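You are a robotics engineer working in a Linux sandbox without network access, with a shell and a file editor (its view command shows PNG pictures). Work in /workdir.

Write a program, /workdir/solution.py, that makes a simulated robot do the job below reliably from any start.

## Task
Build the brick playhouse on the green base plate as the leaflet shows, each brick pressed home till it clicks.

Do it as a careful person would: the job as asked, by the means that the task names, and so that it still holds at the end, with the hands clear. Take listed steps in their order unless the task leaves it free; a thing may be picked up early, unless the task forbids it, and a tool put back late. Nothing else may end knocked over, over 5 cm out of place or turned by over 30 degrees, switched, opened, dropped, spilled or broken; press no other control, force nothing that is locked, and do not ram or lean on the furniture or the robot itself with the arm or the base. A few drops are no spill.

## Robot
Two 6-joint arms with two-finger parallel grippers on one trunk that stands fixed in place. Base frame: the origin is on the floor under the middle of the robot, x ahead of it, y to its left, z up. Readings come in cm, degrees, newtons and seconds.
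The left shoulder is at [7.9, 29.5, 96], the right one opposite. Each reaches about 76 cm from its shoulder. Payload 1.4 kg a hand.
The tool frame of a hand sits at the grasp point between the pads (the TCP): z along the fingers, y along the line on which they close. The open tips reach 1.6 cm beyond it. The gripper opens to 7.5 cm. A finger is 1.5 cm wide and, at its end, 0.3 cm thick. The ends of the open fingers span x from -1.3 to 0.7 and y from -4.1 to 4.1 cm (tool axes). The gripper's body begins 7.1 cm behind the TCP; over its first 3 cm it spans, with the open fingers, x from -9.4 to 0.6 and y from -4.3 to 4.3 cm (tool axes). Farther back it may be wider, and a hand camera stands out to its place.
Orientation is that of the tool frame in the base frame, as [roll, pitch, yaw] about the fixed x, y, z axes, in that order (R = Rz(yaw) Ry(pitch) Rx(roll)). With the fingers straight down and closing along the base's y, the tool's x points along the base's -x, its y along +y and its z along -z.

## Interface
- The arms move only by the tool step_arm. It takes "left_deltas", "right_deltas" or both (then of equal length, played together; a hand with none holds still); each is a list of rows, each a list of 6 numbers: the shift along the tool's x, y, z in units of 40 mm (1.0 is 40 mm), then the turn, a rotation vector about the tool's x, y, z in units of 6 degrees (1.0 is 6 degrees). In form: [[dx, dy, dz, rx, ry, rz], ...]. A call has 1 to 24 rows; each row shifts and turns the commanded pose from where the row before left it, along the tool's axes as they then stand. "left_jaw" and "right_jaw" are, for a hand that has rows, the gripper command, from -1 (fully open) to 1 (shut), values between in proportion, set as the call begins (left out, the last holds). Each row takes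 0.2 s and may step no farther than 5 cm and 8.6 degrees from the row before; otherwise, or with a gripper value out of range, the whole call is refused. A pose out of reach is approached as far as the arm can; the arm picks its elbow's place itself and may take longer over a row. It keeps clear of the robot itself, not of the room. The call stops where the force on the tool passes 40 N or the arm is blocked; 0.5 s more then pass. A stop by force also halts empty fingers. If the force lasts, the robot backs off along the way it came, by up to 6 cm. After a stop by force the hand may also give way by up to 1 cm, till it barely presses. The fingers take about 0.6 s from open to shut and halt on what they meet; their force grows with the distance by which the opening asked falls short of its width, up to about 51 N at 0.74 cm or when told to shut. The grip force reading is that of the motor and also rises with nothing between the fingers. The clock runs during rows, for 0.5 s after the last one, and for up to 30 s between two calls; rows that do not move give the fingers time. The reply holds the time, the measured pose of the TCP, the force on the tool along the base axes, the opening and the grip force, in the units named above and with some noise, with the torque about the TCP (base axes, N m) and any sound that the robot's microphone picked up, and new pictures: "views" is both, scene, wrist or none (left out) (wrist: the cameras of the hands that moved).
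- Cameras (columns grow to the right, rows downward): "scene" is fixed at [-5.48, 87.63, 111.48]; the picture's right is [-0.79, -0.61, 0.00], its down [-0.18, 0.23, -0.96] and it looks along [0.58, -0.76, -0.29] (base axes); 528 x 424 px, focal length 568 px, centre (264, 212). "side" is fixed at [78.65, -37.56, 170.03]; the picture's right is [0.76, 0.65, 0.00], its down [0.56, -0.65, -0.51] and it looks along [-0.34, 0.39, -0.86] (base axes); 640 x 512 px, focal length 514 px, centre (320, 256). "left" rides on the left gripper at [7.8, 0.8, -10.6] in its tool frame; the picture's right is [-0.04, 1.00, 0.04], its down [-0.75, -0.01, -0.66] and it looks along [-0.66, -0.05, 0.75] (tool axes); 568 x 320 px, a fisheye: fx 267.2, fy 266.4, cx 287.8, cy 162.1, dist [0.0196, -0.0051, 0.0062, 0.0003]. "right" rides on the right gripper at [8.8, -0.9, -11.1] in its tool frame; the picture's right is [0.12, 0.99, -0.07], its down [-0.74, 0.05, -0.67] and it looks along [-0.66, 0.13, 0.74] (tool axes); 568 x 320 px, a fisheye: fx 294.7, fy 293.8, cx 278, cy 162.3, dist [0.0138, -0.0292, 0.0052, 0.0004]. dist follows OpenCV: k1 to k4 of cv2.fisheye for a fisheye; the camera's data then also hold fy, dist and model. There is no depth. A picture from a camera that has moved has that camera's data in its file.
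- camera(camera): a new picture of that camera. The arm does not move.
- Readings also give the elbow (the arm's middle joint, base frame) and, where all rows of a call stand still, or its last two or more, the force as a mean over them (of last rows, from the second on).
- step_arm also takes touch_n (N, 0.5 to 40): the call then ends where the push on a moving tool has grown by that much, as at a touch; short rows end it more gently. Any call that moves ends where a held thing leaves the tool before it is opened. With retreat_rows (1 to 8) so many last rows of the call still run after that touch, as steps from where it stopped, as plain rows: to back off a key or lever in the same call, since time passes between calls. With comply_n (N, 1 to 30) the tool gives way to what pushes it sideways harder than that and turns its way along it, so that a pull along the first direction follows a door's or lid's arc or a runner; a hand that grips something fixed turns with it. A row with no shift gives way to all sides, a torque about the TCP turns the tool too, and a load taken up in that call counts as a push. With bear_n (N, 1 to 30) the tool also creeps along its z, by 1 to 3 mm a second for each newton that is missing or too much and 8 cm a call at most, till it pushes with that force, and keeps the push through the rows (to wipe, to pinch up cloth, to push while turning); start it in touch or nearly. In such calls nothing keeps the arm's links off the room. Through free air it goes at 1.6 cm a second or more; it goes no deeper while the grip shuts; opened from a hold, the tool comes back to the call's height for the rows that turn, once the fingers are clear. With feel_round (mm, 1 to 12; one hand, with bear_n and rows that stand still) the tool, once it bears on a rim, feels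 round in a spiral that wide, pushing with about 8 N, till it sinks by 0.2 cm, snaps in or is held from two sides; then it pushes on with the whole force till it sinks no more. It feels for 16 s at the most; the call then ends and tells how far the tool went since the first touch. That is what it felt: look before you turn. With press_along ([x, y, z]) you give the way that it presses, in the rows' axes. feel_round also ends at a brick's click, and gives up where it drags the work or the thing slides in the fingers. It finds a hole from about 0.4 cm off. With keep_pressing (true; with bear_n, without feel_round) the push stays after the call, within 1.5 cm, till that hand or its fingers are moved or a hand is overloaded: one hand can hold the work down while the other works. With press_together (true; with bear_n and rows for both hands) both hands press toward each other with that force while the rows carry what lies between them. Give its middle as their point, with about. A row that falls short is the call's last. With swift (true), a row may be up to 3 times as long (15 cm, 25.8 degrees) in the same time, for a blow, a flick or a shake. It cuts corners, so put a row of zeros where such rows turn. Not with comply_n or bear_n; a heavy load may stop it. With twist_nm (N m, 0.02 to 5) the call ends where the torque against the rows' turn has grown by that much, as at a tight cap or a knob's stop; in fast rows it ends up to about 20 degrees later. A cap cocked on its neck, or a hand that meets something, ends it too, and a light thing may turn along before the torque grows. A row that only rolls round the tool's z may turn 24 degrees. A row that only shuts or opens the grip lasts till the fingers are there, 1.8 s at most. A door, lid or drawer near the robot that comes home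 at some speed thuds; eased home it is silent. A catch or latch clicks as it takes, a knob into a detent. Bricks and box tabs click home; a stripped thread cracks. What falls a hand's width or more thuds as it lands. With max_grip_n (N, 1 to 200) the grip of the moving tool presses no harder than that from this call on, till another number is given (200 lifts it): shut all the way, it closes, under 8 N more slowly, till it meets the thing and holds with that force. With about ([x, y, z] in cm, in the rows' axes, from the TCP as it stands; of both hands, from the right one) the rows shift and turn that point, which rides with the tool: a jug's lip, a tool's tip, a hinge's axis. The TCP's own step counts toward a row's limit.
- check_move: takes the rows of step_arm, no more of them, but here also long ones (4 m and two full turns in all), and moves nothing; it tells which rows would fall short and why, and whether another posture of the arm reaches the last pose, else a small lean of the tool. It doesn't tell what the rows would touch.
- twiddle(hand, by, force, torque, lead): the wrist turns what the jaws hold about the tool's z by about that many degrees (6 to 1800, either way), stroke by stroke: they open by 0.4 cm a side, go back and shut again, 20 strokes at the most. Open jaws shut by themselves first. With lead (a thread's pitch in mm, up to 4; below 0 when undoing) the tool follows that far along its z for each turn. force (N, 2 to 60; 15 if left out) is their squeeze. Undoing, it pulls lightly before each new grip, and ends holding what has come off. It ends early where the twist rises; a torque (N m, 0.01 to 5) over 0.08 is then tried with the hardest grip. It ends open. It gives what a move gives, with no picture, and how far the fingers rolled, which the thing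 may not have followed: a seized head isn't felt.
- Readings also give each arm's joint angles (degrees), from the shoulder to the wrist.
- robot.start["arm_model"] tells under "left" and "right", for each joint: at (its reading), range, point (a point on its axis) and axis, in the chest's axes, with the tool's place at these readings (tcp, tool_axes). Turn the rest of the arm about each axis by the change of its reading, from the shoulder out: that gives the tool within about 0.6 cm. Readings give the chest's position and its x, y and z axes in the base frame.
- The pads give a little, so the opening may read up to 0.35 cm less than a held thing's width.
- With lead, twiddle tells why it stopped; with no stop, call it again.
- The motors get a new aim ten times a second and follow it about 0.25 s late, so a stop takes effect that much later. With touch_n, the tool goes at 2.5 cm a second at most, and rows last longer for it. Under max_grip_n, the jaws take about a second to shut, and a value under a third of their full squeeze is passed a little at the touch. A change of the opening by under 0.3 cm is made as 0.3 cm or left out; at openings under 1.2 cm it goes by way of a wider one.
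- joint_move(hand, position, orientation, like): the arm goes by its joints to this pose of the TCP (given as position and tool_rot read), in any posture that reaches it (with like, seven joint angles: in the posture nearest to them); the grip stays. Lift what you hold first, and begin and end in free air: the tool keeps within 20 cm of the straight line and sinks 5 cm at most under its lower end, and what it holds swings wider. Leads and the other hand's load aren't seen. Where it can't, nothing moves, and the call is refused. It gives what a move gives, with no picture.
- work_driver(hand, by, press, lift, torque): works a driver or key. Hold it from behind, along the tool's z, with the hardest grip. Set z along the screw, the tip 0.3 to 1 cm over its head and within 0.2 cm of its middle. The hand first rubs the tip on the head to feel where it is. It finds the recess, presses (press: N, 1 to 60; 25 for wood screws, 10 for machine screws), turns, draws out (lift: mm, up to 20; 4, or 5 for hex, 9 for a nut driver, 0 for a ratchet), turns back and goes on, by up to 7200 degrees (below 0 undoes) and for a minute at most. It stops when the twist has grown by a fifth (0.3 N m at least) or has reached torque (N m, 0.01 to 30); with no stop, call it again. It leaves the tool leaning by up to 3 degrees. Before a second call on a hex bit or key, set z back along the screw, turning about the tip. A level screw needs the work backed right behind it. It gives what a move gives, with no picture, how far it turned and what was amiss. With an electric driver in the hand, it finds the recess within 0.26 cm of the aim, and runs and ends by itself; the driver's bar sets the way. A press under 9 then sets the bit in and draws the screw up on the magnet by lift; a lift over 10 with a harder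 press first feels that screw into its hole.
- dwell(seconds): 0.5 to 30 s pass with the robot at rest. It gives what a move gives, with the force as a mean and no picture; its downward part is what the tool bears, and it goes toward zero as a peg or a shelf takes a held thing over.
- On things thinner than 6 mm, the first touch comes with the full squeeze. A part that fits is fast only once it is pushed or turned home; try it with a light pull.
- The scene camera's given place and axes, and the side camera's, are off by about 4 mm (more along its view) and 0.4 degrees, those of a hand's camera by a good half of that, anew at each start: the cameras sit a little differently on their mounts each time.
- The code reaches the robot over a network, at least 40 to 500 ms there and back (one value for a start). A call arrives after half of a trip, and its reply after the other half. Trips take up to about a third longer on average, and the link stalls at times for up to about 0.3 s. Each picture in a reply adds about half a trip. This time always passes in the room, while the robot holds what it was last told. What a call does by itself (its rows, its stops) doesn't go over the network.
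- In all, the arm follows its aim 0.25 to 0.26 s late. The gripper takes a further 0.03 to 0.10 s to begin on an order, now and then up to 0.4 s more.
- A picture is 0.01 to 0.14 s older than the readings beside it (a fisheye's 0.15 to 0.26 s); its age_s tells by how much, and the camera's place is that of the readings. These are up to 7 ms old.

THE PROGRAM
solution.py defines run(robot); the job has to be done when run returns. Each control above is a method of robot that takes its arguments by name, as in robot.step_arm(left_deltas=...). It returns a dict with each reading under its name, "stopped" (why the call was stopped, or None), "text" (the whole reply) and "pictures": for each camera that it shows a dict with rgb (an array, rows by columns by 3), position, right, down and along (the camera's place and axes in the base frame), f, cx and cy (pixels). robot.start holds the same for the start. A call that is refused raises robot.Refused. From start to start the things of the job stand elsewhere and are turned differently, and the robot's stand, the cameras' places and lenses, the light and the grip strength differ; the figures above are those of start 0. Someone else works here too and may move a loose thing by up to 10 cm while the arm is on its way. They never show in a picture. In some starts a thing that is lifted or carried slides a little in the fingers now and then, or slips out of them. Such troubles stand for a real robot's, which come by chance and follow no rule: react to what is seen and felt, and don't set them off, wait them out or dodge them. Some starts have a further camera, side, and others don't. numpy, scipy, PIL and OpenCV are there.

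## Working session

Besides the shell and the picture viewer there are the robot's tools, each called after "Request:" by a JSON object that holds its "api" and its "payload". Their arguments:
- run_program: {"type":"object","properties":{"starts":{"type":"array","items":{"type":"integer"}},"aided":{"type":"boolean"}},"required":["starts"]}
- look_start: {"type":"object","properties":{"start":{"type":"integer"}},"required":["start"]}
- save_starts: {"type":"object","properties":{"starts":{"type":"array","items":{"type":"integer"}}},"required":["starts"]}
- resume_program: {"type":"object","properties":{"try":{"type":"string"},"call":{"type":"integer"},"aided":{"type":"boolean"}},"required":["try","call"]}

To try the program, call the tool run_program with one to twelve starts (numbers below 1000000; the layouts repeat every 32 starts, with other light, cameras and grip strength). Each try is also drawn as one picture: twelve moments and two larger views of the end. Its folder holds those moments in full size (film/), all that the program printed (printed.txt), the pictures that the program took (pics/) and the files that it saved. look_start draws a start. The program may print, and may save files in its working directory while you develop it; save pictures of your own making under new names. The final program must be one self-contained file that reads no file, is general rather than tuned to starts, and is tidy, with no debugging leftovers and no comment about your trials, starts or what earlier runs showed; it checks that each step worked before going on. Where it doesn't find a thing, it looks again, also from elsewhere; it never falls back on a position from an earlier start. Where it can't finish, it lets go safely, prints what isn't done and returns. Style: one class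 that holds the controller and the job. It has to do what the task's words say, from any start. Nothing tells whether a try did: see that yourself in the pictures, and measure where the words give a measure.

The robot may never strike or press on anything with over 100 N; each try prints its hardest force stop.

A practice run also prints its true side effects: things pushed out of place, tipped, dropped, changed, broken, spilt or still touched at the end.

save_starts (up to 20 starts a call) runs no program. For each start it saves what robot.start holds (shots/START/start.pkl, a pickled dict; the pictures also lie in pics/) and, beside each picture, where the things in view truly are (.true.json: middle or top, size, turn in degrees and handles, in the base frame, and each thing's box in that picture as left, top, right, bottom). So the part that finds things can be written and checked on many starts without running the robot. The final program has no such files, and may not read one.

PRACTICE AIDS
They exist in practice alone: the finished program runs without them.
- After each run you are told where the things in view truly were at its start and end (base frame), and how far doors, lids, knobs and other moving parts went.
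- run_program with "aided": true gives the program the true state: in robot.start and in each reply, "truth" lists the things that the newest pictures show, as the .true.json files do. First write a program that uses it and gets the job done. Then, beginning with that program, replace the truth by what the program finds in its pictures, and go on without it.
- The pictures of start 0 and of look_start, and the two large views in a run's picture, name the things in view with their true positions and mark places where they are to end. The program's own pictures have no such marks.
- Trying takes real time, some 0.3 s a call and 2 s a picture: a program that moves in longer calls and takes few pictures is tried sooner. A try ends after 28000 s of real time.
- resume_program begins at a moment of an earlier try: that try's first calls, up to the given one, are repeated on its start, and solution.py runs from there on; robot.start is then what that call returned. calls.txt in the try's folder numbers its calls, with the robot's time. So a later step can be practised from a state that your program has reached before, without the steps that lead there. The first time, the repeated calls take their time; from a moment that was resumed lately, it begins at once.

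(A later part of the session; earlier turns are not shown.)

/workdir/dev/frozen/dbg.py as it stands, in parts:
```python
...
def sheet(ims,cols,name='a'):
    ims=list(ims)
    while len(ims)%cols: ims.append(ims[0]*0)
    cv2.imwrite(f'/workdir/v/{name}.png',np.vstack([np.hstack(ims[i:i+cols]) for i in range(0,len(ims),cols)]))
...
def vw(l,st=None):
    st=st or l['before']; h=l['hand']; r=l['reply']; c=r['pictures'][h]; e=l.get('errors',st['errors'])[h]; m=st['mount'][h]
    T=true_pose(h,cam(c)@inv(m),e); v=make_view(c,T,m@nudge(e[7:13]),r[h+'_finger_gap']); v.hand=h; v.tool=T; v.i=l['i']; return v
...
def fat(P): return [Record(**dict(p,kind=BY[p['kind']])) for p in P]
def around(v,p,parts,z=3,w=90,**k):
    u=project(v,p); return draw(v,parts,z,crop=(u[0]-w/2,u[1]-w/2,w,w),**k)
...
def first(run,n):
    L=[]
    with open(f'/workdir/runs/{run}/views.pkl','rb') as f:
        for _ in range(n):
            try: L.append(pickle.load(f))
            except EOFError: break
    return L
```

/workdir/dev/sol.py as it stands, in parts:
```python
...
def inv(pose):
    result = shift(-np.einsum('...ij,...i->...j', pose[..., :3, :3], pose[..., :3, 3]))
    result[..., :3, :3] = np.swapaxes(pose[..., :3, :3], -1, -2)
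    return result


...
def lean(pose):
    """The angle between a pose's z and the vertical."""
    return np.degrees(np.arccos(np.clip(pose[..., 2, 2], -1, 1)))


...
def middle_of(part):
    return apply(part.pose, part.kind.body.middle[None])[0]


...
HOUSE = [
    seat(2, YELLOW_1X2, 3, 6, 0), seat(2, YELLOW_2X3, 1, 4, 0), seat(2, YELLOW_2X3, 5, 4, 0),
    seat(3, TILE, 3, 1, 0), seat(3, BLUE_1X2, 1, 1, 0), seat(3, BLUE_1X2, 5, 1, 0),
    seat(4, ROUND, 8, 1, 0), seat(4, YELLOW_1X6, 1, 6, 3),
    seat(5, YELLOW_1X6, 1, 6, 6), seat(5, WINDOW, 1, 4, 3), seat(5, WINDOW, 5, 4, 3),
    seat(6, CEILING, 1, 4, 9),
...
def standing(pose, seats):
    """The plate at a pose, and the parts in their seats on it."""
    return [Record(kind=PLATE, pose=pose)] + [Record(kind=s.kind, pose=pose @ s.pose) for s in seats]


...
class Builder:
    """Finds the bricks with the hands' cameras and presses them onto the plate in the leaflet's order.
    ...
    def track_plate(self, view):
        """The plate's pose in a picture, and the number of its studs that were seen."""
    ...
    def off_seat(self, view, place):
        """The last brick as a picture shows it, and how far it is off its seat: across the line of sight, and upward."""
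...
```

Request:
{"api": "run_program", "payload": {"starts": [305,307,309,310,311,314,315,316,317,319,323,327], "aided": true}}

```text
start 305: the program ran to its end; ended at 1818 s after 870 calls; force stops 0; side effects: none; picture: runs/036_start305/film.png
truly, at the start (base frame, cm): green base plate middle [61.5, -1.2, 76.0], turned -93.0 degrees; yellow two-by-three brick middle [62.7, 36.0, 76.7], turned 96.0 degrees; yellow two-by-three brick middle [51.6, 10.2, 76.7], turned 155.0 degrees; yellow one-by-two brick middle [51.7, 44.8, 75.8], turned -54.0 degrees; grey two-by-two building tile middle [71.8, -32.5, 75.8], turned -23.0 degrees; blue one-by-two brick middle [43.1, 38.7, 76.7], turned 24.0 degrees; blue one-by-two brick middle [67.2, 9.9, 76.7], turned 32.0 degrees; yellow one-by-six brick middle [51.7, -41.4, 76.7], turned 52.0 degrees; red round brick middle [47.3, -22.4, 76.2], turned 131.0 degrees; yellow one-by-six brick middle [55.9, -17.5, 76.7], turned 122.0 degrees; white one-by-two window frame middle [39.2, 23.0, 75.4], turned -73.0 degrees; white one-by-two window frame middle [52.0, 4.3, 77.6], turned 177.0 degrees; white three-by-six building plate middle [57.6, 19.7, 76.0], turned 71.0 degrees; yellow two-by-three brick middle [49.3, -31.2, 76.6], turned -126.0 degrees; orange two-by-three sloped brick middle [65.5, -14.3, 76.7], turned 118.0 degrees; orange two-by-three sloped brick middle [63.2, -46.9, 75.8], turned 119.0 degrees
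truly, at the end (base frame, cm): green base plate middle [51.5, 14.8, 76.0], turned -84.0 degrees; yellow two-by-three brick middle [54.1, 13.5, 77.3], turned 6.0 degrees; yellow two-by-three brick middle [53.4, 19.8, 77.3], turned -174.0 degrees; yellow one-by-two brick middle [55.3, 16.8, 77.3], turned -84.0 degrees; grey two-by-two building tile middle [48.2, 16.0, 76.5], turned -174.0 degrees; blue one-by-two brick middle [47.0, 19.1, 77.3], turned -84.0 degrees; blue one-by-two brick middle [47.7, 12.7, 77.3], turned 96.0 degrees; yellow one-by-six brick middle [55.3, 16.8, 81.2], turned 96.0 degrees; red round brick middle [49.1, 8.1, 77.3], turned 96.0 degrees; yellow one-by-six brick middle [55.3, 16.8, 79.2], turned -84.0 degrees; white one-by-two window frame middle [52.5, 13.3, 80.2], turned 96.0 degrees; white one-by-two window frame middle [51.8, 19.6, 80.2], turned 96.0 degrees; white three-by-six building plate middle [53.7, 16.6, 82.4], turned -84.0 degrees; orange two-by-three sloped brick middle [53.9, 15.1, 85.6], turned -84.0 degrees; orange two-by-three sloped brick middle [53.6, 18.2, 85.7], turned 96.0 degrees; orange two-by-three sloped brick middle [53.4, 19.8, 83.7], turned 96.0 degrees
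built 18

start 307: the program ran to its end; ended at 1115 s after 563 calls; force stops 0; side effects: none; picture: runs/036_start307/film.png
truly, at the start (base frame, cm): green base plate middle [40.8, 8.7, 75.0], turned 157.0 degrees; yellow two-by-three brick middle [55.3, 22.8, 75.6], turned 110.0 degrees; yellow two-by-three brick middle [48.3, 38.3, 75.6], turned -83.0 degrees; yellow one-by-two brick middle [29.0, 49.0, 75.6], turned -31.0 degrees; grey two-by-two building tile middle [53.9, -24.2, 74.7], turned 86.0 degrees; blue one-by-two brick middle [36.2, 44.9, 75.6], turned -109.0 degrees; blue one-by-two brick middle [36.1, 31.1, 75.6], turned -113.0 degrees; yellow one-by-six brick middle [32.7, -23.4, 74.3], turned 120.0 degrees; red round brick middle [30.5, 23.8, 75.6], turned -177.0 degrees; yellow one-by-six brick middle [39.9, -12.5, 75.6], turned 24.0 degrees; white one-by-two window frame middle [30.4, 39.8, 76.6], turned 106.0 degrees; white one-by-two window frame middle [26.6, 32.0, 74.3], turned -108.0 degrees; white three-by-six building plate middle [45.5, 27.5, 75.0], turned -133.0 degrees; yellow two-by-three brick middle [32.0, -13.9, 75.1], turned -53.0 degrees; orange two-by-three sloped brick middle [47.1, 48.4, 75.6], turned -28.0 degrees; orange two-by-three sloped brick middle [55.2, -3.9, 75.6], turned 113.0 degrees
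truly, at the end (base frame, cm): green base plate middle [39.2, 9.3, 75.0], turned 158.0 degrees; yellow two-by-three brick middle [39.8, 6.4, 82.6], turned -112.0 degrees; yellow two-by-three brick middle [42.7, 5.2, 76.2], turned -112.0 degrees; yellow one-by-two brick middle [39.2, 5.0, 76.2], turned -22.0 degrees; grey two-by-two building tile middle [41.9, 11.6, 75.4], turned -112.0 degrees; blue one-by-two brick middle [39.2, 13.6, 76.2], turned 158.0 degrees; blue one-by-two brick middle [45.1, 11.2, 76.2], turned 158.0 degrees; yellow one-by-six brick middle [39.2, 5.0, 80.1], turned 158.0 degrees; red round brick middle [34.5, 14.6, 76.2], turned 158.0 degrees; yellow one-by-six brick middle [39.2, 5.0, 78.2], turned -22.0 degrees; white one-by-two window frame middle [43.3, 6.7, 79.1], turned 158.0 degrees; white one-by-two window frame middle [37.4, 9.1, 79.1], turned 158.0 degrees; white three-by-six building plate middle [39.8, 6.4, 81.4], turned 158.0 degrees; yellow two-by-three brick middle [36.8, 7.6, 76.2], turned 68.0 degrees; orange two-by-three sloped brick middle [42.7, 5.2, 82.6], turned -22.0 degrees; orange two-by-three sloped brick middle [38.3, 7.0, 84.6], turned 158.0 degrees
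built 18

start 309: the program ran to its end; ended at 992 s after 523 calls; force stops 0; side effects: none; picture: runs/036_start309/film.png
truly, at the start (base frame, cm): green base plate middle [37.7, -0.1, 75.9], turned 82.0 degrees; yellow two-by-three brick middle [53.4, 37.4, 76.5], turned 105.0 degrees; yellow two-by-three brick middle [42.5, 32.5, 76.5], turned 40.0 degrees; yellow one-by-two brick middle [47.6, 47.6, 75.6], turned 135.0 degrees; grey two-by-two building tile middle [51.4, -23.2, 75.7], turned -59.0 degrees; blue one-by-two brick middle [40.7, 47.0, 75.2], turned 19.0 degrees; blue one-by-two brick middle [29.7, 24.1, 75.6], turned 161.0 degrees; yellow one-by-six brick middle [37.1, -28.3, 76.5], turned 15.0 degrees; red round brick middle [42.5, -19.1, 76.5], turned 5.0 degrees; yellow one-by-six brick middle [34.6, -17.3, 76.5], turned -121.0 degrees; white one-by-two window frame middle [36.4, 29.0, 77.5], turned 29.0 degrees; white one-by-two window frame middle [28.6, 12.7, 76.6], turned 123.0 degrees; white three-by-six building plate middle [51.8, 8.2, 75.9], turned -9.0 degrees; yellow two-by-three brick middle [26.9, -20.3, 76.2], turned 29.0 degrees; orange two-by-three sloped brick middle [53.4, -11.4, 76.5], turned -176.0 degrees; orange two-by-three sloped brick middle [44.3, -34.1, 76.5], turned -101.0 degrees
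truly, at the end (base frame, cm): green base plate middle [37.8, 0.2, 75.9], turned 82.0 degrees; yellow two-by-three brick middle [35.2, -1.0, 83.6], turned 172.0 degrees; yellow two-by-three brick middle [34.8, -4.2, 77.2], turned -8.0 degrees; yellow one-by-two brick middle [33.6, -0.8, 77.2], turned 82.0 degrees; grey two-by-two building tile middle [40.8, -1.8, 76.3], turned -8.0 degrees; blue one-by-two brick middle [42.0, 1.3, 77.2], turned 82.0 degrees; blue one-by-two brick middle [41.1, -5.1, 77.2], turned 82.0 degrees; yellow one-by-six brick middle [33.6, -0.8, 79.1], turned 82.0 degrees; red round brick middle [41.9, 6.1, 77.2], turned -8.0 degrees; yellow one-by-six brick middle [33.6, -0.8, 81.0], turned -98.0 degrees; white one-by-two window frame middle [36.3, -4.4, 80.0], turned 82.0 degrees; white one-by-two window frame middle [37.2, 1.9, 80.0], turned 82.0 degrees; white three-by-six building plate middle [35.2, -1.0, 82.3], turned -98.0 degrees; yellow two-by-three brick middle [35.7, 2.2, 77.2], turned 172.0 degrees; orange two-by-three sloped brick middle [35.0, -2.6, 85.5], turned -98.0 degrees; orange two-by-three sloped brick middle [35.7, 2.2, 83.6], turned 82.0 degrees
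built 18

start 310: the program ran to its end; ended at 1542 s after 716 calls; force stops 0; side effects: none; picture: runs/036_start310/film.png
truly, at the start (base frame, cm): green base plate middle [57.6, -6.3, 74.7], turned -157.0 degrees; yellow two-by-three brick middle [38.5, -39.3, 75.3], turned 96.0 degrees; yellow two-by-three brick middle [51.9, 28.5, 75.3], turned 111.0 degrees; yellow one-by-two brick middle [62.8, 41.2, 75.3], turned -17.0 degrees; grey two-by-two building tile middle [54.0, -26.3, 74.5], turned 16.0 degrees; blue one-by-two brick middle [46.3, 41.8, 75.3], turned -104.0 degrees; blue one-by-two brick middle [63.3, 19.7, 75.3], turned 68.0 degrees; yellow one-by-six brick middle [44.9, -35.1, 75.3], turned -65.0 degrees; red round brick middle [40.7, -22.4, 75.3], turned -68.0 degrees; yellow one-by-six brick middle [46.5, -16.5, 75.3], turned -94.0 degrees; white one-by-two window frame middle [42.5, 38.6, 75.4], turned -78.0 degrees; white one-by-two window frame middle [41.7, 7.2, 76.3], turned 129.0 degrees; white three-by-six building plate middle [52.5, 18.2, 74.7], turned -77.0 degrees; yellow two-by-three brick middle [35.6, -29.7, 74.9], turned -104.0 degrees; orange two-by-three sloped brick middle [63.7, 37.7, 75.3], turned -80.0 degrees; orange two-by-three sloped brick middle [51.0, -20.1, 75.3], turned 153.0 degrees
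truly, at the end (base frame, cm): green base plate middle [49.6, 1.0, 74.7], turned -103.0 degrees; yellow two-by-three brick middle [46.1, -3.2, 76.0], turned 167.0 degrees; yellow two-by-three brick middle [47.6, 3.1, 76.0], turned -13.0 degrees; yellow one-by-two brick middle [45.3, 0.3, 76.0], turned -103.0 degrees; grey two-by-two building tile middle [52.3, -1.3, 75.1], turned 77.0 degrees; blue one-by-two brick middle [52.4, -4.6, 76.0], turned 77.0 degrees; blue one-by-two brick middle [53.9, 1.6, 76.0], turned -103.0 degrees; yellow one-by-six brick middle [45.3, 0.3, 79.8], turned 77.0 degrees; red round brick middle [54.2, 6.5, 76.0], turned -103.0 degrees; yellow one-by-six brick middle [45.3, 0.3, 77.9], turned -103.0 degrees; white one-by-two window frame middle [49.2, 2.7, 78.9], turned -103.0 degrees; white one-by-two window frame middle [47.7, -3.5, 78.9], turned 77.0 degrees; white three-by-six building plate middle [46.9, -0.1, 81.1], turned 77.0 degrees; yellow two-by-three brick middle [46.9, -0.1, 82.4], turned 167.0 degrees; orange two-by-three sloped brick middle [47.3, 1.5, 84.3], turned 77.0 degrees; orange two-by-three sloped brick middle [46.2, -3.2, 82.4], turned -103.0 degrees
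built 18

start 311: the program ran to its end; ended at 1589 s after 751 calls; force stops 0; side effects: none; picture: runs/036_start311/film.png
truly, at the start (base frame, cm): green base plate middle [63.0, -10.2, 74.8], turned -162.0 degrees; yellow two-by-three brick middle [56.1, 26.0, 75.5], turned -118.0 degrees; yellow two-by-three brick middle [36.9, 28.6, 75.1], turned -10.0 degrees; yellow one-by-two brick middle [45.3, 38.1, 74.6], turned -25.0 degrees; grey two-by-two building tile middle [41.2, -41.4, 73.7], turned 93.0 degrees; blue one-by-two brick middle [50.7, 32.8, 75.1], turned 87.0 degrees; blue one-by-two brick middle [49.2, -9.2, 75.5], turned -134.0 degrees; yellow one-by-six brick middle [57.6, -59.4, 74.6], turned -19.0 degrees; red round brick middle [61.0, -34.0, 75.5], turned -37.0 degrees; yellow one-by-six brick middle [46.1, -27.3, 75.5], turned -160.0 degrees; white one-by-two window frame middle [54.6, 20.7, 76.4], turned 121.0 degrees; white one-by-two window frame middle [47.0, -1.0, 76.4], turned -156.0 degrees; white three-by-six building plate middle [40.4, -10.8, 74.7], turned 7.0 degrees; yellow two-by-three brick middle [48.6, -49.2, 75.5], turned 174.0 degrees; orange two-by-three sloped brick middle [64.9, -25.7, 75.5], turned -157.0 degrees; orange two-by-three sloped brick middle [62.2, -45.6, 75.5], turned -116.0 degrees
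truly, at the end (base frame, cm): green base plate middle [48.2, -25.5, 74.8], turned -85.0 degrees; yellow two-by-three brick middle [45.9, -27.3, 82.5], turned -175.0 degrees; yellow two-by-three brick middle [45.7, -24.2, 76.1], turned 5.0 degrees; yellow one-by-two brick middle [44.3, -27.5, 76.1], turned 95.0 degrees; grey two-by-two building tile middle [51.5, -26.9, 75.3], turned -175.0 degrees; blue one-by-two brick middle [52.0, -23.6, 76.1], turned -85.0 degrees; blue one-by-two brick middle [52.6, -30.0, 76.1], turned 95.0 degrees; yellow one-by-six brick middle [44.3, -27.5, 80.0], turned -85.0 degrees; red round brick middle [50.8, -18.9, 76.1], turned 95.0 degrees; yellow one-by-six brick middle [44.3, -27.5, 78.1], turned 95.0 degrees; white one-by-two window frame middle [47.2, -24.0, 79.0], turned -85.0 degrees; white one-by-two window frame middle [47.8, -30.4, 79.0], turned -85.0 degrees; white three-by-six building plate middle [45.9, -27.3, 81.3], turned -85.0 degrees; yellow two-by-three brick middle [46.2, -30.5, 76.1], turned -175.0 degrees; orange two-by-three sloped brick middle [45.8, -25.8, 84.5], turned 95.0 degrees; orange two-by-three sloped brick middle [45.7, -24.2, 82.5], turned 95.0 degrees
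built 18

start 314: the program ran to its end; ended at 1470 s after 596 calls; force stops 0; side effects: none; picture: runs/036_start314/film.png
truly, at the start (base frame, cm): green base plate middle [40.7, -0.2, 75.2], turned -98.0 degrees; yellow two-by-three brick middle [41.5, -16.5, 75.8], turned -51.0 degrees; yellow two-by-three brick middle [26.6, 33.6, 75.8], turned -92.0 degrees; yellow one-by-two brick middle [36.2, 49.4, 74.9], turned -43.0 degrees; grey two-by-two building tile middle [46.3, -21.0, 75.0], turned 54.0 degrees; blue one-by-two brick middle [38.8, 38.7, 75.8], turned -125.0 degrees; blue one-by-two brick middle [28.6, 20.3, 75.8], turned 110.0 degrees; yellow one-by-six brick middle [22.6, -23.1, 75.8], turned -38.0 degrees; red round brick middle [45.6, -26.9, 75.8], turned 147.0 degrees; yellow one-by-six brick middle [20.5, -13.2, 74.9], turned -102.0 degrees; white one-by-two window frame middle [30.7, 28.6, 76.8], turned 107.0 degrees; white one-by-two window frame middle [21.3, 14.1, 75.9], turned -58.0 degrees; white three-by-six building plate middle [34.7, 21.2, 75.2], turned -102.0 degrees; yellow two-by-three brick middle [28.0, -34.6, 75.8], turned -93.0 degrees; orange two-by-three sloped brick middle [44.6, 32.7, 75.8], turned -132.0 degrees; orange two-by-three sloped brick middle [18.4, -31.0, 75.4], turned 139.0 degrees
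truly, at the end (base frame, cm): green base plate middle [39.9, -0.9, 75.2], turned -96.0 degrees; yellow two-by-three brick middle [37.0, -5.4, 76.4], turned -6.0 degrees; yellow two-by-three brick middle [37.3, -2.2, 82.9], turned 174.0 degrees; yellow one-by-two brick middle [35.7, -2.1, 76.4], turned -96.0 degrees; grey two-by-two building tile middle [42.9, -2.8, 75.6], turned -6.0 degrees; blue one-by-two brick middle [43.4, -6.1, 76.4], turned 84.0 degrees; blue one-by-two brick middle [44.0, 0.3, 76.5], turned 84.0 degrees; yellow one-by-six brick middle [35.7, -2.0, 78.4], turned 84.0 degrees; red round brick middle [43.7, 5.2, 76.5], turned 84.0 degrees; yellow one-by-six brick middle [35.7, -2.0, 80.3], turned -96.0 degrees; white one-by-two window frame middle [38.6, -5.6, 79.3], turned 84.0 degrees; white one-by-two window frame middle [39.3, 0.8, 79.3], turned -96.0 degrees; white three-by-six building plate middle [37.3, -2.2, 81.6], turned 84.0 degrees; yellow two-by-three brick middle [37.7, 1.0, 76.4], turned -6.0 degrees; orange two-by-three sloped brick middle [37.7, 1.0, 82.9], turned 84.0 degrees; orange two-by-three sloped brick middle [37.5, -0.6, 84.8], turned 84.0 degrees
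built 18

start 315: the program ran to its end; ended at 1252 s after 632 calls; force stops 1, the hardest at 40 N; side effects: none; picture: runs/036_start315/film.png
truly, at the start (base frame, cm): green base plate middle [51.4, 10.1, 75.7], turned 18.0 degrees; yellow two-by-three brick middle [41.5, 40.0, 76.3], turned 82.0 degrees; yellow two-by-three brick middle [30.4, 42.7, 76.3], turned -70.0 degrees; yellow one-by-two brick middle [39.5, 54.8, 75.4], turned 160.0 degrees; grey two-by-two building tile middle [55.7, -22.0, 75.5], turned -84.0 degrees; blue one-by-two brick middle [44.2, 45.5, 76.3], turned 128.0 degrees; blue one-by-two brick middle [30.6, 22.7, 75.9], turned 176.0 degrees; yellow one-by-six brick middle [40.0, -29.8, 76.3], turned -22.0 degrees; red round brick middle [32.5, -14.2, 75.4], turned 38.0 degrees; yellow one-by-six brick middle [43.8, -8.8, 76.3], turned -62.0 degrees; white one-by-two window frame middle [49.2, 40.3, 77.3], turned -146.0 degrees; white one-by-two window frame middle [37.7, 17.9, 77.3], turned 148.0 degrees; white three-by-six building plate middle [33.6, 11.9, 75.7], turned -9.0 degrees; yellow two-by-three brick middle [53.1, -6.4, 76.3], turned -108.0 degrees; orange two-by-three sloped brick middle [38.9, -24.4, 76.3], turned 151.0 degrees; orange two-by-three sloped brick middle [54.0, -29.9, 76.3], turned 155.0 degrees
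truly, at the end (base frame, cm): green base plate middle [45.1, 4.7, 75.7], turned 6.0 degrees; yellow two-by-three brick middle [46.4, 7.2, 77.0], turned 96.0 degrees; yellow two-by-three brick middle [40.0, 6.5, 77.0], turned -84.0 degrees; yellow one-by-two brick middle [43.0, 8.5, 77.0], turned 6.0 degrees; grey two-by-two building tile middle [43.8, 1.3, 76.1], turned 96.0 degrees; blue one-by-two brick middle [40.7, 0.1, 77.0], turned 6.0 degrees; blue one-by-two brick middle [47.1, 0.9, 77.0], turned 6.0 degrees; yellow one-by-six brick middle [43.0, 8.5, 80.8], turned 6.0 degrees; red round brick middle [51.8, 2.2, 77.0], turned 7.0 degrees; yellow one-by-six brick middle [43.0, 8.5, 78.9], turned 6.0 degrees; white one-by-two window frame middle [40.2, 4.9, 79.8], turned -174.0 degrees; white one-by-two window frame middle [46.6, 5.6, 79.8], turned 6.0 degrees; white three-by-six building plate middle [43.2, 6.9, 82.1], turned 6.0 degrees; yellow two-by-three brick middle [43.2, 6.9, 83.4], turned -84.0 degrees; orange two-by-three sloped brick middle [44.8, 7.1, 85.3], turned 6.0 degrees; orange two-by-three sloped brick middle [41.6, 6.7, 85.3], turned -174.0 degrees
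built 18

start 316: the program ran to its end; ended at 1529 s after 710 calls; force stops 1, the hardest at 40 N; side effects: none; picture: runs/036_start316/film.png
truly, at the start (base frame, cm): green base plate middle [49.9, 3.6, 75.6], turned -46.0 degrees; yellow two-by-three brick middle [58.5, 34.3, 76.3], turned 70.0 degrees; yellow two-by-three brick middle [64.5, 11.5, 76.3], turned -100.0 degrees; yellow one-by-two brick middle [51.7, 48.0, 75.4], turned -161.0 degrees; grey two-by-two building tile middle [59.6, -28.8, 75.4], turned 121.0 degrees; blue one-by-two brick middle [57.0, 47.5, 75.4], turned -61.0 degrees; blue one-by-two brick middle [66.9, 5.0, 76.3], turned -64.0 degrees; yellow one-by-six brick middle [46.5, -44.9, 75.9], turned -113.0 degrees; red round brick middle [58.5, -35.1, 76.3], turned 154.0 degrees; yellow one-by-six brick middle [40.8, -15.9, 76.3], turned 80.0 degrees; white one-by-two window frame middle [38.3, 28.8, 76.3], turned -11.0 degrees; white one-by-two window frame middle [66.0, -5.1, 77.2], turned 110.0 degrees; white three-by-six building plate middle [52.9, 20.5, 75.6], turned 78.0 degrees; yellow two-by-three brick middle [38.1, -24.4, 76.3], turned -124.0 degrees; orange two-by-three sloped brick middle [57.9, -15.3, 76.3], turned -137.0 degrees; orange two-by-three sloped brick middle [50.8, -24.8, 76.3], turned 127.0 degrees
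truly, at the end (base frame, cm): green base plate middle [44.4, 3.9, 75.6], turned -92.0 degrees; yellow two-by-three brick middle [41.9, -0.8, 76.9], turned -2.0 degrees; yellow two-by-three brick middle [42.0, 2.4, 83.3], turned 178.0 degrees; yellow one-by-two brick middle [40.4, 2.4, 76.9], turned -92.0 degrees; grey two-by-two building tile middle [47.6, 2.2, 76.1], turned -92.0 degrees; blue one-by-two brick middle [48.3, -1.1, 76.9], turned 88.0 degrees; blue one-by-two brick middle [48.5, 5.3, 76.9], turned -92.0 degrees; yellow one-by-six brick middle [40.4, 2.4, 80.7], turned 88.0 degrees; red round brick middle [47.9, 10.2, 76.9], turned 88.0 degrees; yellow one-by-six brick middle [40.4, 2.4, 78.8], turned 88.0 degrees; white one-by-two window frame middle [43.5, -0.9, 79.8], turned -92.0 degrees; white one-by-two window frame middle [43.7, 5.5, 79.8], turned 88.0 degrees; white three-by-six building plate middle [42.0, 2.4, 82.0], turned 88.0 degrees; yellow two-by-three brick middle [42.1, 5.6, 76.9], turned -2.0 degrees; orange two-by-three sloped brick middle [41.9, 0.8, 85.2], turned -92.0 degrees; orange two-by-three sloped brick middle [41.9, -0.8, 83.3], turned -92.0 degrees
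built 18

start 317: the program ran to its end; ended at 1547 s after 751 calls; force stops 0; side effects: none; picture: runs/036_start317/film.png
truly, at the start (base frame, cm): green base plate middle [54.5, -7.2, 75.7], turned -82.0 degrees; yellow two-by-three brick middle [50.7, -42.7, 76.3], turned 154.0 degrees; yellow two-by-three brick middle [57.5, 35.3, 76.3], turned 43.0 degrees; yellow one-by-two brick middle [50.7, 37.5, 76.3], turned -147.0 degrees; grey two-by-two building tile middle [59.7, -40.9, 75.5], turned -157.0 degrees; blue one-by-two brick middle [52.2, 46.1, 75.4], turned 161.0 degrees; blue one-by-two brick middle [63.7, 9.6, 76.3], turned 12.0 degrees; yellow one-by-six brick middle [66.2, -30.8, 76.3], turned 86.0 degrees; red round brick middle [47.1, -28.9, 76.3], turned 95.0 degrees; yellow one-by-six brick middle [45.5, -19.5, 76.3], turned -88.0 degrees; white one-by-two window frame middle [37.8, 29.1, 76.8], turned -27.0 degrees; white one-by-two window frame middle [47.4, 3.5, 77.3], turned 55.0 degrees; white three-by-six building plate middle [55.1, 14.1, 75.7], turned -107.0 degrees; yellow two-by-three brick middle [60.9, -31.7, 76.3], turned 89.0 degrees; orange two-by-three sloped brick middle [61.6, -21.7, 76.3], turned 173.0 degrees; orange two-by-three sloped brick middle [57.7, 27.6, 76.3], turned -82.0 degrees
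truly, at the end (base frame, cm): green base plate middle [49.4, 9.1, 75.7], turned -104.0 degrees; yellow two-by-three brick middle [47.5, 11.3, 77.0], turned 166.0 degrees; yellow two-by-three brick middle [45.9, 5.1, 77.0], turned -14.0 degrees; yellow one-by-two brick middle [45.2, 8.6, 77.0], turned 76.0 degrees; grey two-by-two building tile middle [52.1, 6.8, 76.1], turned -14.0 degrees; blue one-by-two brick middle [52.1, 3.5, 77.0], turned -104.0 degrees; blue one-by-two brick middle [53.7, 9.7, 77.0], turned 76.0 degrees; yellow one-by-six brick middle [45.1, 8.6, 80.8], turned 76.0 degrees; red round brick middle [54.1, 14.5, 77.0], turned 166.0 degrees; yellow one-by-six brick middle [45.1, 8.6, 78.9], turned 76.0 degrees; white one-by-two window frame middle [49.0, 10.9, 79.8], turned -104.0 degrees; white one-by-two window frame middle [47.4, 4.7, 79.8], turned 76.0 degrees; white three-by-six building plate middle [46.7, 8.2, 82.1], turned 76.0 degrees; yellow two-by-three brick middle [46.7, 8.2, 83.4], turned -14.0 degrees; orange two-by-three sloped brick middle [47.1, 9.7, 85.3], turned 75.0 degrees; orange two-by-three sloped brick middle [46.3, 6.6, 85.3], turned -104.0 degrees
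built 18

start 319: the program ran to its end; ended at 2557 s after 986 calls; force stops 0; side effects: none; picture: runs/036_start319/film.png
truly, at the start (base frame, cm): green base plate middle [49.7, -4.5, 75.3], turned -88.0 degrees; yellow two-by-three brick middle [53.6, 42.3, 75.5], turned 85.0 degrees; yellow two-by-three brick middle [46.7, 18.6, 75.9], turned 29.0 degrees; yellow one-by-two brick middle [31.5, -8.4, 75.9], turned -12.0 degrees; grey two-by-two building tile middle [45.7, -32.3, 75.1], turned 34.0 degrees; blue one-by-two brick middle [34.9, 36.4, 75.9], turned 99.0 degrees; blue one-by-two brick middle [43.9, 36.7, 75.9], turned -120.0 degrees; yellow one-by-six brick middle [37.9, -35.5, 75.9], turned 124.0 degrees; red round brick middle [35.3, -5.4, 75.9], turned -126.0 degrees; yellow one-by-six brick middle [27.3, -16.8, 75.6], turned -146.0 degrees; white one-by-two window frame middle [34.1, 29.7, 76.9], turned -55.0 degrees; white one-by-two window frame middle [48.4, 9.5, 76.9], turned -140.0 degrees; white three-by-six building plate middle [29.0, 3.7, 74.9], turned 84.0 degrees; yellow two-by-three brick middle [47.3, -18.6, 75.9], turned -133.0 degrees; orange two-by-three sloped brick middle [50.8, -24.2, 75.9], turned -34.0 degrees; orange two-by-three sloped brick middle [28.8, -30.7, 75.9], turned 144.0 degrees
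truly, at the end (base frame, cm): green base plate middle [42.7, -2.0, 75.3], turned -115.0 degrees; yellow two-by-three brick middle [39.9, -2.4, 83.0], turned -25.0 degrees; yellow two-by-three brick middle [38.5, -5.3, 76.6], turned -25.0 degrees; yellow one-by-two brick middle [38.4, -1.7, 76.6], turned -115.0 degrees; grey two-by-two building tile middle [45.0, -4.7, 75.7], turned -25.0 degrees; blue one-by-two brick middle [44.3, -8.0, 76.6], turned -115.0 degrees; blue one-by-two brick middle [47.0, -2.2, 76.6], turned 65.0 degrees; yellow one-by-six brick middle [38.4, -1.7, 78.5], turned -115.0 degrees; red round brick middle [48.3, 2.5, 76.6], turned -115.0 degrees; yellow one-by-six brick middle [38.4, -1.7, 80.4], turned -115.0 degrees; white one-by-two window frame middle [40.0, -6.0, 79.4], turned -115.0 degrees; white one-by-two window frame middle [42.7, -0.2, 79.4], turned -115.0 degrees; white three-by-six building plate middle [39.9, -2.4, 81.7], turned 65.0 degrees; yellow two-by-three brick middle [41.2, 0.5, 76.6], turned -25.0 degrees; orange two-by-three sloped brick middle [40.5, -1.0, 84.9], turned 65.0 degrees; orange two-by-three sloped brick middle [38.5, -5.3, 83.0], turned -115.0 degrees
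built 16

start 323: the program ran to its end; ended at 1361 s after 615 calls; force stops 0; side effects: none; picture: runs/036_start323/film.png
truly, at the start (base frame, cm): green base plate middle [44.7, -2.7, 74.4], turned -179.0 degrees; yellow two-by-three brick middle [21.0, 21.5, 74.7], turned 163.0 degrees; yellow two-by-three brick middle [37.5, 19.4, 75.1], turned 32.0 degrees; yellow one-by-two brick middle [36.5, 37.7, 74.2], turned -21.0 degrees; grey two-by-two building tile middle [44.1, -33.8, 74.2], turned 125.0 degrees; blue one-by-two brick middle [36.0, 28.3, 75.1], turned 62.0 degrees; blue one-by-two brick middle [28.5, -4.3, 75.1], turned 95.0 degrees; yellow one-by-six brick middle [21.1, -44.1, 75.1], turned -133.0 degrees; red round brick middle [27.8, 2.4, 75.1], turned -170.0 degrees; yellow one-by-six brick middle [30.3, -26.2, 75.1], turned 72.0 degrees; white one-by-two window frame middle [21.7, 31.8, 75.1], turned 96.0 degrees; white one-by-two window frame middle [22.6, -22.4, 76.0], turned -36.0 degrees; white three-by-six building plate middle [24.9, -14.3, 74.4], turned 27.0 degrees; yellow two-by-three brick middle [32.3, -59.6, 74.2], turned -52.0 degrees; orange two-by-three sloped brick middle [43.6, -25.2, 75.1], turned -35.0 degrees; orange two-by-three sloped brick middle [18.1, -35.9, 74.6], turned 86.0 degrees
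truly, at the end (base frame, cm): green base plate middle [44.8, -3.7, 74.4], turned -180.0 degrees; yellow two-by-three brick middle [43.2, -1.3, 82.1], turned 90.0 degrees; yellow two-by-three brick middle [46.4, -1.3, 75.7], turned 90.0 degrees; yellow one-by-two brick middle [43.2, 0.3, 75.7], turned -180.0 degrees; grey two-by-two building tile middle [43.2, -6.9, 74.9], turned -180.0 degrees; blue one-by-two brick middle [40.0, -7.7, 75.7], turned 0.0 degrees; blue one-by-two brick middle [46.4, -7.7, 75.7], turned 0.0 degrees; yellow one-by-six brick middle [43.2, 0.3, 79.6], turned -180.0 degrees; red round brick middle [51.2, -6.9, 75.7], turned 180.0 degrees; yellow one-by-six brick middle [43.2, 0.3, 77.6], turned 0.0 degrees; white one-by-two window frame middle [40.0, -2.9, 78.6], turned 0.0 degrees; white one-by-two window frame middle [46.4, -2.9, 78.6], turned 0.0 degrees; white three-by-six building plate middle [43.2, -1.3, 80.8], turned 0.0 degrees; yellow two-by-three brick middle [40.0, -1.3, 75.7], turned 90.0 degrees; orange two-by-three sloped brick middle [46.4, -1.3, 82.1], turned 0.0 degrees; orange two-by-three sloped brick middle [44.8, -1.3, 84.0], turned 0.0 degrees
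built 18

start 327: the program ran to its end; ended at 2611 s after 1027 calls; force stops 0; side effects: the hand isn't clear of playhouse; picture: runs/036_start327/film.png
truly, at the start (base frame, cm): green base plate middle [56.6, -9.4, 76.3], turned -136.0 degrees; yellow two-by-three brick middle [36.6, 16.3, 76.9], turned -166.0 degrees; yellow two-by-three brick middle [45.6, 19.1, 76.9], turned -71.0 degrees; yellow one-by-two brick middle [48.5, 25.7, 76.9], turned -13.0 degrees; grey two-by-two building tile middle [66.5, -31.4, 76.1], turned 169.0 degrees; blue one-by-two brick middle [44.9, 29.5, 76.9], turned 37.0 degrees; blue one-by-two brick middle [45.5, -1.3, 76.9], turned -60.0 degrees; yellow one-by-six brick middle [45.7, -47.2, 76.9], turned -132.0 degrees; red round brick middle [61.2, -40.4, 76.9], turned 87.0 degrees; yellow one-by-six brick middle [59.5, -26.0, 76.9], turned 119.0 degrees; white one-by-two window frame middle [54.9, 26.3, 77.9], turned 114.0 degrees; white one-by-two window frame middle [41.8, -14.6, 77.9], turned -146.0 degrees; white three-by-six building plate middle [45.7, 7.1, 76.3], turned -176.0 degrees; yellow two-by-three brick middle [40.9, -29.8, 76.9], turned 163.0 degrees; orange two-by-three sloped brick middle [56.2, -48.7, 76.9], turned 17.0 degrees; orange two-by-three sloped brick middle [42.5, -40.5, 76.9], turned -59.0 degrees
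truly, at the end (base frame, cm): green base plate middle [46.9, -3.7, 76.3], turned -84.0 degrees; yellow two-by-three brick middle [44.3, -2.3, 77.6], turned -175.0 degrees; yellow two-by-three brick middle [44.6, -5.5, 84.0], turned 5.0 degrees; yellow one-by-two brick middle [43.0, -5.6, 77.6], turned 96.0 degrees; grey two-by-two building tile middle [50.2, -5.0, 76.7], turned -174.0 degrees; blue one-by-two brick middle [50.7, -1.7, 77.6], turned -84.0 degrees; blue one-by-two brick middle [51.3, -8.0, 77.6], turned -84.0 degrees; yellow one-by-six brick middle [43.0, -5.6, 79.5], turned -84.0 degrees; red round brick middle [49.4, 3.0, 77.6], turned 96.0 degrees; yellow one-by-six brick middle [43.0, -5.6, 81.4], turned 96.0 degrees; white one-by-two window frame middle [45.9, -2.2, 80.4], turned 95.0 degrees; white one-by-two window frame middle [46.5, -8.5, 80.4], turned -84.0 degrees; white three-by-six building plate middle [44.6, -5.5, 82.7], turned 96.0 degrees; yellow two-by-three brick middle [44.9, -8.7, 77.6], turned 6.0 degrees; orange two-by-three sloped brick middle [44.3, -2.3, 84.0], turned 96.0 degrees; orange two-by-three sloped brick middle [44.9, -8.7, 84.0], turned -84.0 degrees
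built 16
```

```bash
cd /workdir; ./sm '036*'
```

```text
## 036_start305 {}
0@40:pDpDpDpDpD#??S <base plate has not come along>  5@311:pDpDp..cE  10@511:pDpDp.......cE
[870|180] END built 18 t 1818.3 cpu 93 MB 407
## 036_start307 {'white 3x6 plate': 1}
6@183:p?p..cE <red round brick is not where it was>  8@221:pDpDpDpDp..cE  10@338:pDpDp..cE
[563|142] END built 18 t 1114.6 cpu 78 MB 521
## 036_start309 {}

[523|134] END built 18 t 991.7 cpu 73 MB 477
## 036_start310 {'grey tile': 1}
4@206:pDpDpDpDpDp....E  9@428:p.............................E!ch1
[716|186] END built 18 t 1541.8 cpu 80 MB 360
## 036_start311 {}
3@206:p?p............EWch1 <grey tile is not where it was>  17@711:p?p.........cE <dark grey 2x2 brick is not where it was>
[751|189] END built 18 t 1588.7 cpu 101 MB 441
## 036_start314 {}
10@305:p?pDp...cE!c <there is no way to grip white window>  16@492:pDp......!.Ec(due1)h1 A15/1 A14/1 A12/1 A16/1  17@558:p?p...cE(due1)h1 <dark grey 2x2 brick is not where it was>
[596|157] END built 18 t 1470.2 cpu 79 MB 483
## 036_start315 {}
11@365:p...Ec#h2  15@493:pDpDp....!.Ec(due1)h1 A13/1 A12/1 A15/1  16@571:p..E(due1)h1  17@605:p...cE(due1)h1
[632|154] END built 18 t 1251.5 cpu 74 MB 482
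## 036_start316 {}
4@172:pDp...E#?pKfDp........E!ch1 <blue 1x2 brick has not clicked>  10@438:p?pDp...cE <white window is not where it was>
[710|171] END built 18 t 1528.6 cpu 82 MB 397
## 036_start317 {'grey tile': 1}
0@92:p##?pD?DpDp..cE <left arm was stopped: stopped in row 24 (left hand): held thing left tool; |something lies where yellow 1x2 brick was to be put>  8@424:pDpDp..cE  9@476:p...............c.Ech1
[751|179] END built 18 t 1546.7 cpu 82 MB 371
## 036_start319 {'blue 1x2 brick': 1}
0@65:p...............Ech1  4@173:p?pDp..cE <blue 1x2 brick is not where it was>  8@298:p....E!?c(due2)h2 A7/2 A8/2 <base plate is not where it was>  9@347:p..cE(due2)h1  10@379:p.........................................EKf?..cE(due2)h1 <white window does not go onto its studs>  11@450:p...E(due2)h2  12@483:p......E?pKf..........cE(due2)h1 <yellow 2x3 brick has not clicked>  13@570:p....cE(due2)h1  14@596:p....Ec(due2)h1  15@621:p...Ec(due2)h1  16@645:p....!Ec?p?p?p?p?p?p?p?? <orange slope has not clicked|orange slope is not where it was|orange slope (step 8), dark grey 2x2 brick (step 9).>
[986|331] END built 16 t 2556.8 cpu 136 MB 454
## 036_start323 {'blue 1x2 brick': 1}
2@105:p?p..cE <yellow 2x3 brick is not where it was>  3@127:p....EWch1  5@181:p..........cE  6@210:p..........cE  11@354:p?pDp...Eh2 <pictures of white 3x6 plate do not agree>
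[615|179] END built 18 t 1361.4 cpu 85 MB 554
## 036_start327 {}
0@60:pDpDpDS  5@279:p!....Ec(due1)h1 A3/1 A5/1  6@325:p...E(due1)h1  7@355:p..cE(due1)h1  8@380:p...Ec(due1)h1  9@409:p.........cE(due1)h1  10@442:p...Ec(due1)h1  11@471:pDp......E(due1)h2  12@532:pDp..cE(due1)h1  13@591:p...E(due1)h1  14@618:p..cE(due1)h1  15@643:pDp...Ec(due1)h1  16@690:pDp...Ec?p?p?p?p?p?p?p?p?p?? <orange slope has not clicked|orange slope is not where it was|EXC KeyboardInterrupt()>
[1027|286] END built 16 t 2610.8 cpu 145 MB 455
```

```bash
cd /workdir; blk(){ ./lg 036_start$1 | awk -v a=$2 -v b=$3 -F'[][|]' '{if($2+0>0)n=$2+0} n>=a&&n<=b' | grep -v -E "pick|put down" | cut -c1-110; echo; }; blk 327 268 292; blk 327 715 740; blk 319 305 347;  blk 319 655 680; blk 314 515 535; blk 315 530 550
```

```text
[271|66] seat [-.19 -.26 1.41] aside [.1 .22] rot [-.1 .3 -. ] Fz .8
[273|67] seat [-.09 -.31 .31] aside [.31 .12] rot [-.4 .5 .4] Fz 1.8
[274|68] seat [-. .09 .15] aside [ .02 -.01] rot [ .1 -.1 .1] Fz 3.1
[276|68] engaged True ['click'] slant 0
[279|68] due 0 HOME ['click'] 0
[279|68] === 5 blue 1x2 brick t 637.6 cpu 43 min 19.6
[288|69] grip left sc .88 slant 22 miss [.04 .07 .13] {'right': -.08, 'left': -.16}
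[289|69] heard pop

[718|175] grip right sc .87 slant 12 miss [-.02 -.14 -.18] {'right': -.24, 'left': -.11}
[723|177] seat [-.11 .55 3.64] aside [-.77 .06] rot [ .2 .5 -.2] Fz .7
[725|178] seat [-.04 .08 .33] aside [-.09 .04] rot [ .1 -.3 -.3] Fz 2.4
[726|179] seat [-.04 .12 -.02] aside [.18 .02] rot [ . -.1 -.2] Fz 3.8
[726|179] engaged True [] slant 11
[730|180] off .14 [-.02 .15 .01] right slant 4
[734|180] heard click
[736|181] off .38 [.07 .33 .18] right slant 4

[305|85] grip left sc .86 slant 6 miss [-.15 . -.09] {'right': -.06, 'left': .03}
[310|87] seat [-.27 .25 2.43] aside [-.22 .33] rot [.5 .1 .8] Fz .5
[313|88] seat [ .01 -.16 .65] aside [ .05 -.09] rot [. 1.6 . ] Fz 2.7
[314|89] seat [-.1 -.12 .54] aside [.07 .04] rot [-.4 1.3 -.1] Fz 3.9
[315|90] seat [-.11 -.15 .59] aside [.08 .03] rot [-.5 .4 -.1] Fz 4.4
[316|90] engaged True [] slant 8
[320|91] off .06 [-.15 -.11 .61] left slant 0
[323|91] heard pop, pop, pop
[325|92] off inf None left slant 0
step 5: the base plate is not where it was; trying again
[330|95] off .04 [-.06 -.11 .33] right slant 0
[333|95] heard click, click
[335|96] off .01 [-. .01 -.01] right slant 4
[335|96] due 2 HOME ['pop', 'pop', 'pop', 'click', 'click'] 2
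[342|97] AGAIN 7 due 2
[347|98] AGAIN 8 due 2
[347|98] === 9 white window t 783.1 cpu 46 min 33.1

[659|218] seat [.64 .21 3.81] aside [-.7 -.48] rot [-.3 .8 . ] Fz -.5
[662|219] seat [.06 .26 .27] aside [-.21 .06] rot [ .4 -3.3 .1] Fz 4.3
[663|220] seat [.06 .21 .21] aside [-.1 .03] rot [-.1 -1.5 .2] Fz 1.6
[664|221] seat [.05 .2 .21] aside [-.09 .04] rot [-.1 -.2 .1] Fz 1.0
[666|221] heard pop
[666|221] engaged True ['click', 'pop'] slant 11
[670|222] off .12 [ .08 .12 -. ] right slant 5
[673|222] heard click
[675|223] off .35 [.25 .19 .15] right slant 4
[680|224] off .33 [.22 .23 .11] right slant 4
step 8: the orange slope has not clicked; trying again

[519|136] seat [-.21 .3 4.2 ] aside [-.43 .25] rot [-.3 -.2 -.1] Fz .4
[521|137] seat [.16 .03 .39] aside [-.08 -.15] rot [ . -.3 -.1] Fz 5.4
[522|138] seat [.19 .04 .36] aside [-.08 -.18] rot [ .2 -.5 -.1] Fz 5.6
[523|139] seat [.16 .04 .36] aside [-.07 -.15] rot [ .3 -. . ] Fz 3.6
[524|140] seat [.1 .05 .36] aside [-.08 -.09] rot [ . -.1 . ] Fz 3.5
[525|141] seat [.02 .1 .25] aside [-.05 -.01] rot [ .1 -.2 .1] Fz 3.5
[526|141] heard pop
[526|142] seat [ .03 .21 -.08] aside [ .05 -.01] rot [ .2 -2.4 .1] Fz 1.2
[526|142] engaged True ['pop'] slant 0
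[530|143] off .39 [.19 .25 .24] right slant 4
[534|143] heard click

[532|129] grip left sc .81 slant 11 miss [ .06 -.05 -.1 ] {'left': -.56, 'right': -.12}
[537|131] seat [ .38 -.18 1.61] aside [-.61 -.25] rot [ .4 -1. .5] Fz .8
[540|132] seat [ .2 -.01 .33] aside [-.2 -.03] rot [ .4 -.2 -.5] Fz 2.8
[541|133] seat [-.04 .12 .31] aside [.04 .13] rot [-.1 .3 -. ] Fz 4.4
[542|134] seat [.15 .01 .19] aside [-.02 . ] rot [ .1 -.1 -.2] Fz 2.6
[543|134] heard pop
[543|135] seat [ .14 .02 -.1 ] aside [.28 .05] rot [ .2 -.6 -.1] Fz 5.3
[543|135] engaged True ['pop'] slant 12
[547|136] off .04 [-.07 -. .03] left slant 4
```

```bash
cd /workdir/dev; grep -A3 "=== 5" ../runs/036_start327/log.txt | cut -c1-120; cat > t1.py <<'E'
from dbg import *
ims=[]
for run,i,n in (('036_start327',180,16),('036_start319',222,16),('036_start314',142,16)):
    l=first(run,i+1)[i]; v=vw(l); st=l['before']; h=v.hand
    b=Builder.__new__(Builder); vars(b).update(built=HOUSE[:n],unpressed=[HOUSE[n]],palette=st['palette'],plate=st['plate'],mat=st['mat'],loose=fat(st['loose']),held=None,sightings=[Record(hand=h)]*3)
    pose,studs=b.track_plate(v); v.plate=inv(v.pose)@(pose if studs else b.plate)
    part,off,z=b.off_seat(v,HOUSE[n]); print(studs,off,z,part.score,lean(pose))
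    H=standing(pose,HOUSE[:n+1]); c=middle_of(H[-1])
    ims+=[around(v,c,H,1.8,200,label=False),around(v,c,[part],1.8,200,blockers=H[:-1])]
sheet(ims[::2]+ims[1::2],3)
E
python t1.py; cp ../v/a.png ../v/b.png; ./pv 036_start327:68,69 z=1 raw
```

```text
[279|68] === 5 blue 1x2 brick t 637.6 cpu 43 min 19.6
[279|68] pick blue 1x2 brick [44.62 30.08 76.75] lean 0 sc 0.90
[288|69]   grip left sc 0.88 slant 22 miss [0.04 0.07 0.13] {'right': -0.08, 'left': -0.16}
[289|69]      heard pop
22 0.37981097683726395 0.1806553900877219 0.6080599688351989 0.02568710779946254
20 0.34308209481682983 0.1474412194116752 0.652752193445004 0.14220530642011592
24 0.38302330279767743 0.22463792621364576 0.6299681142891095 0.35152941534121784
```

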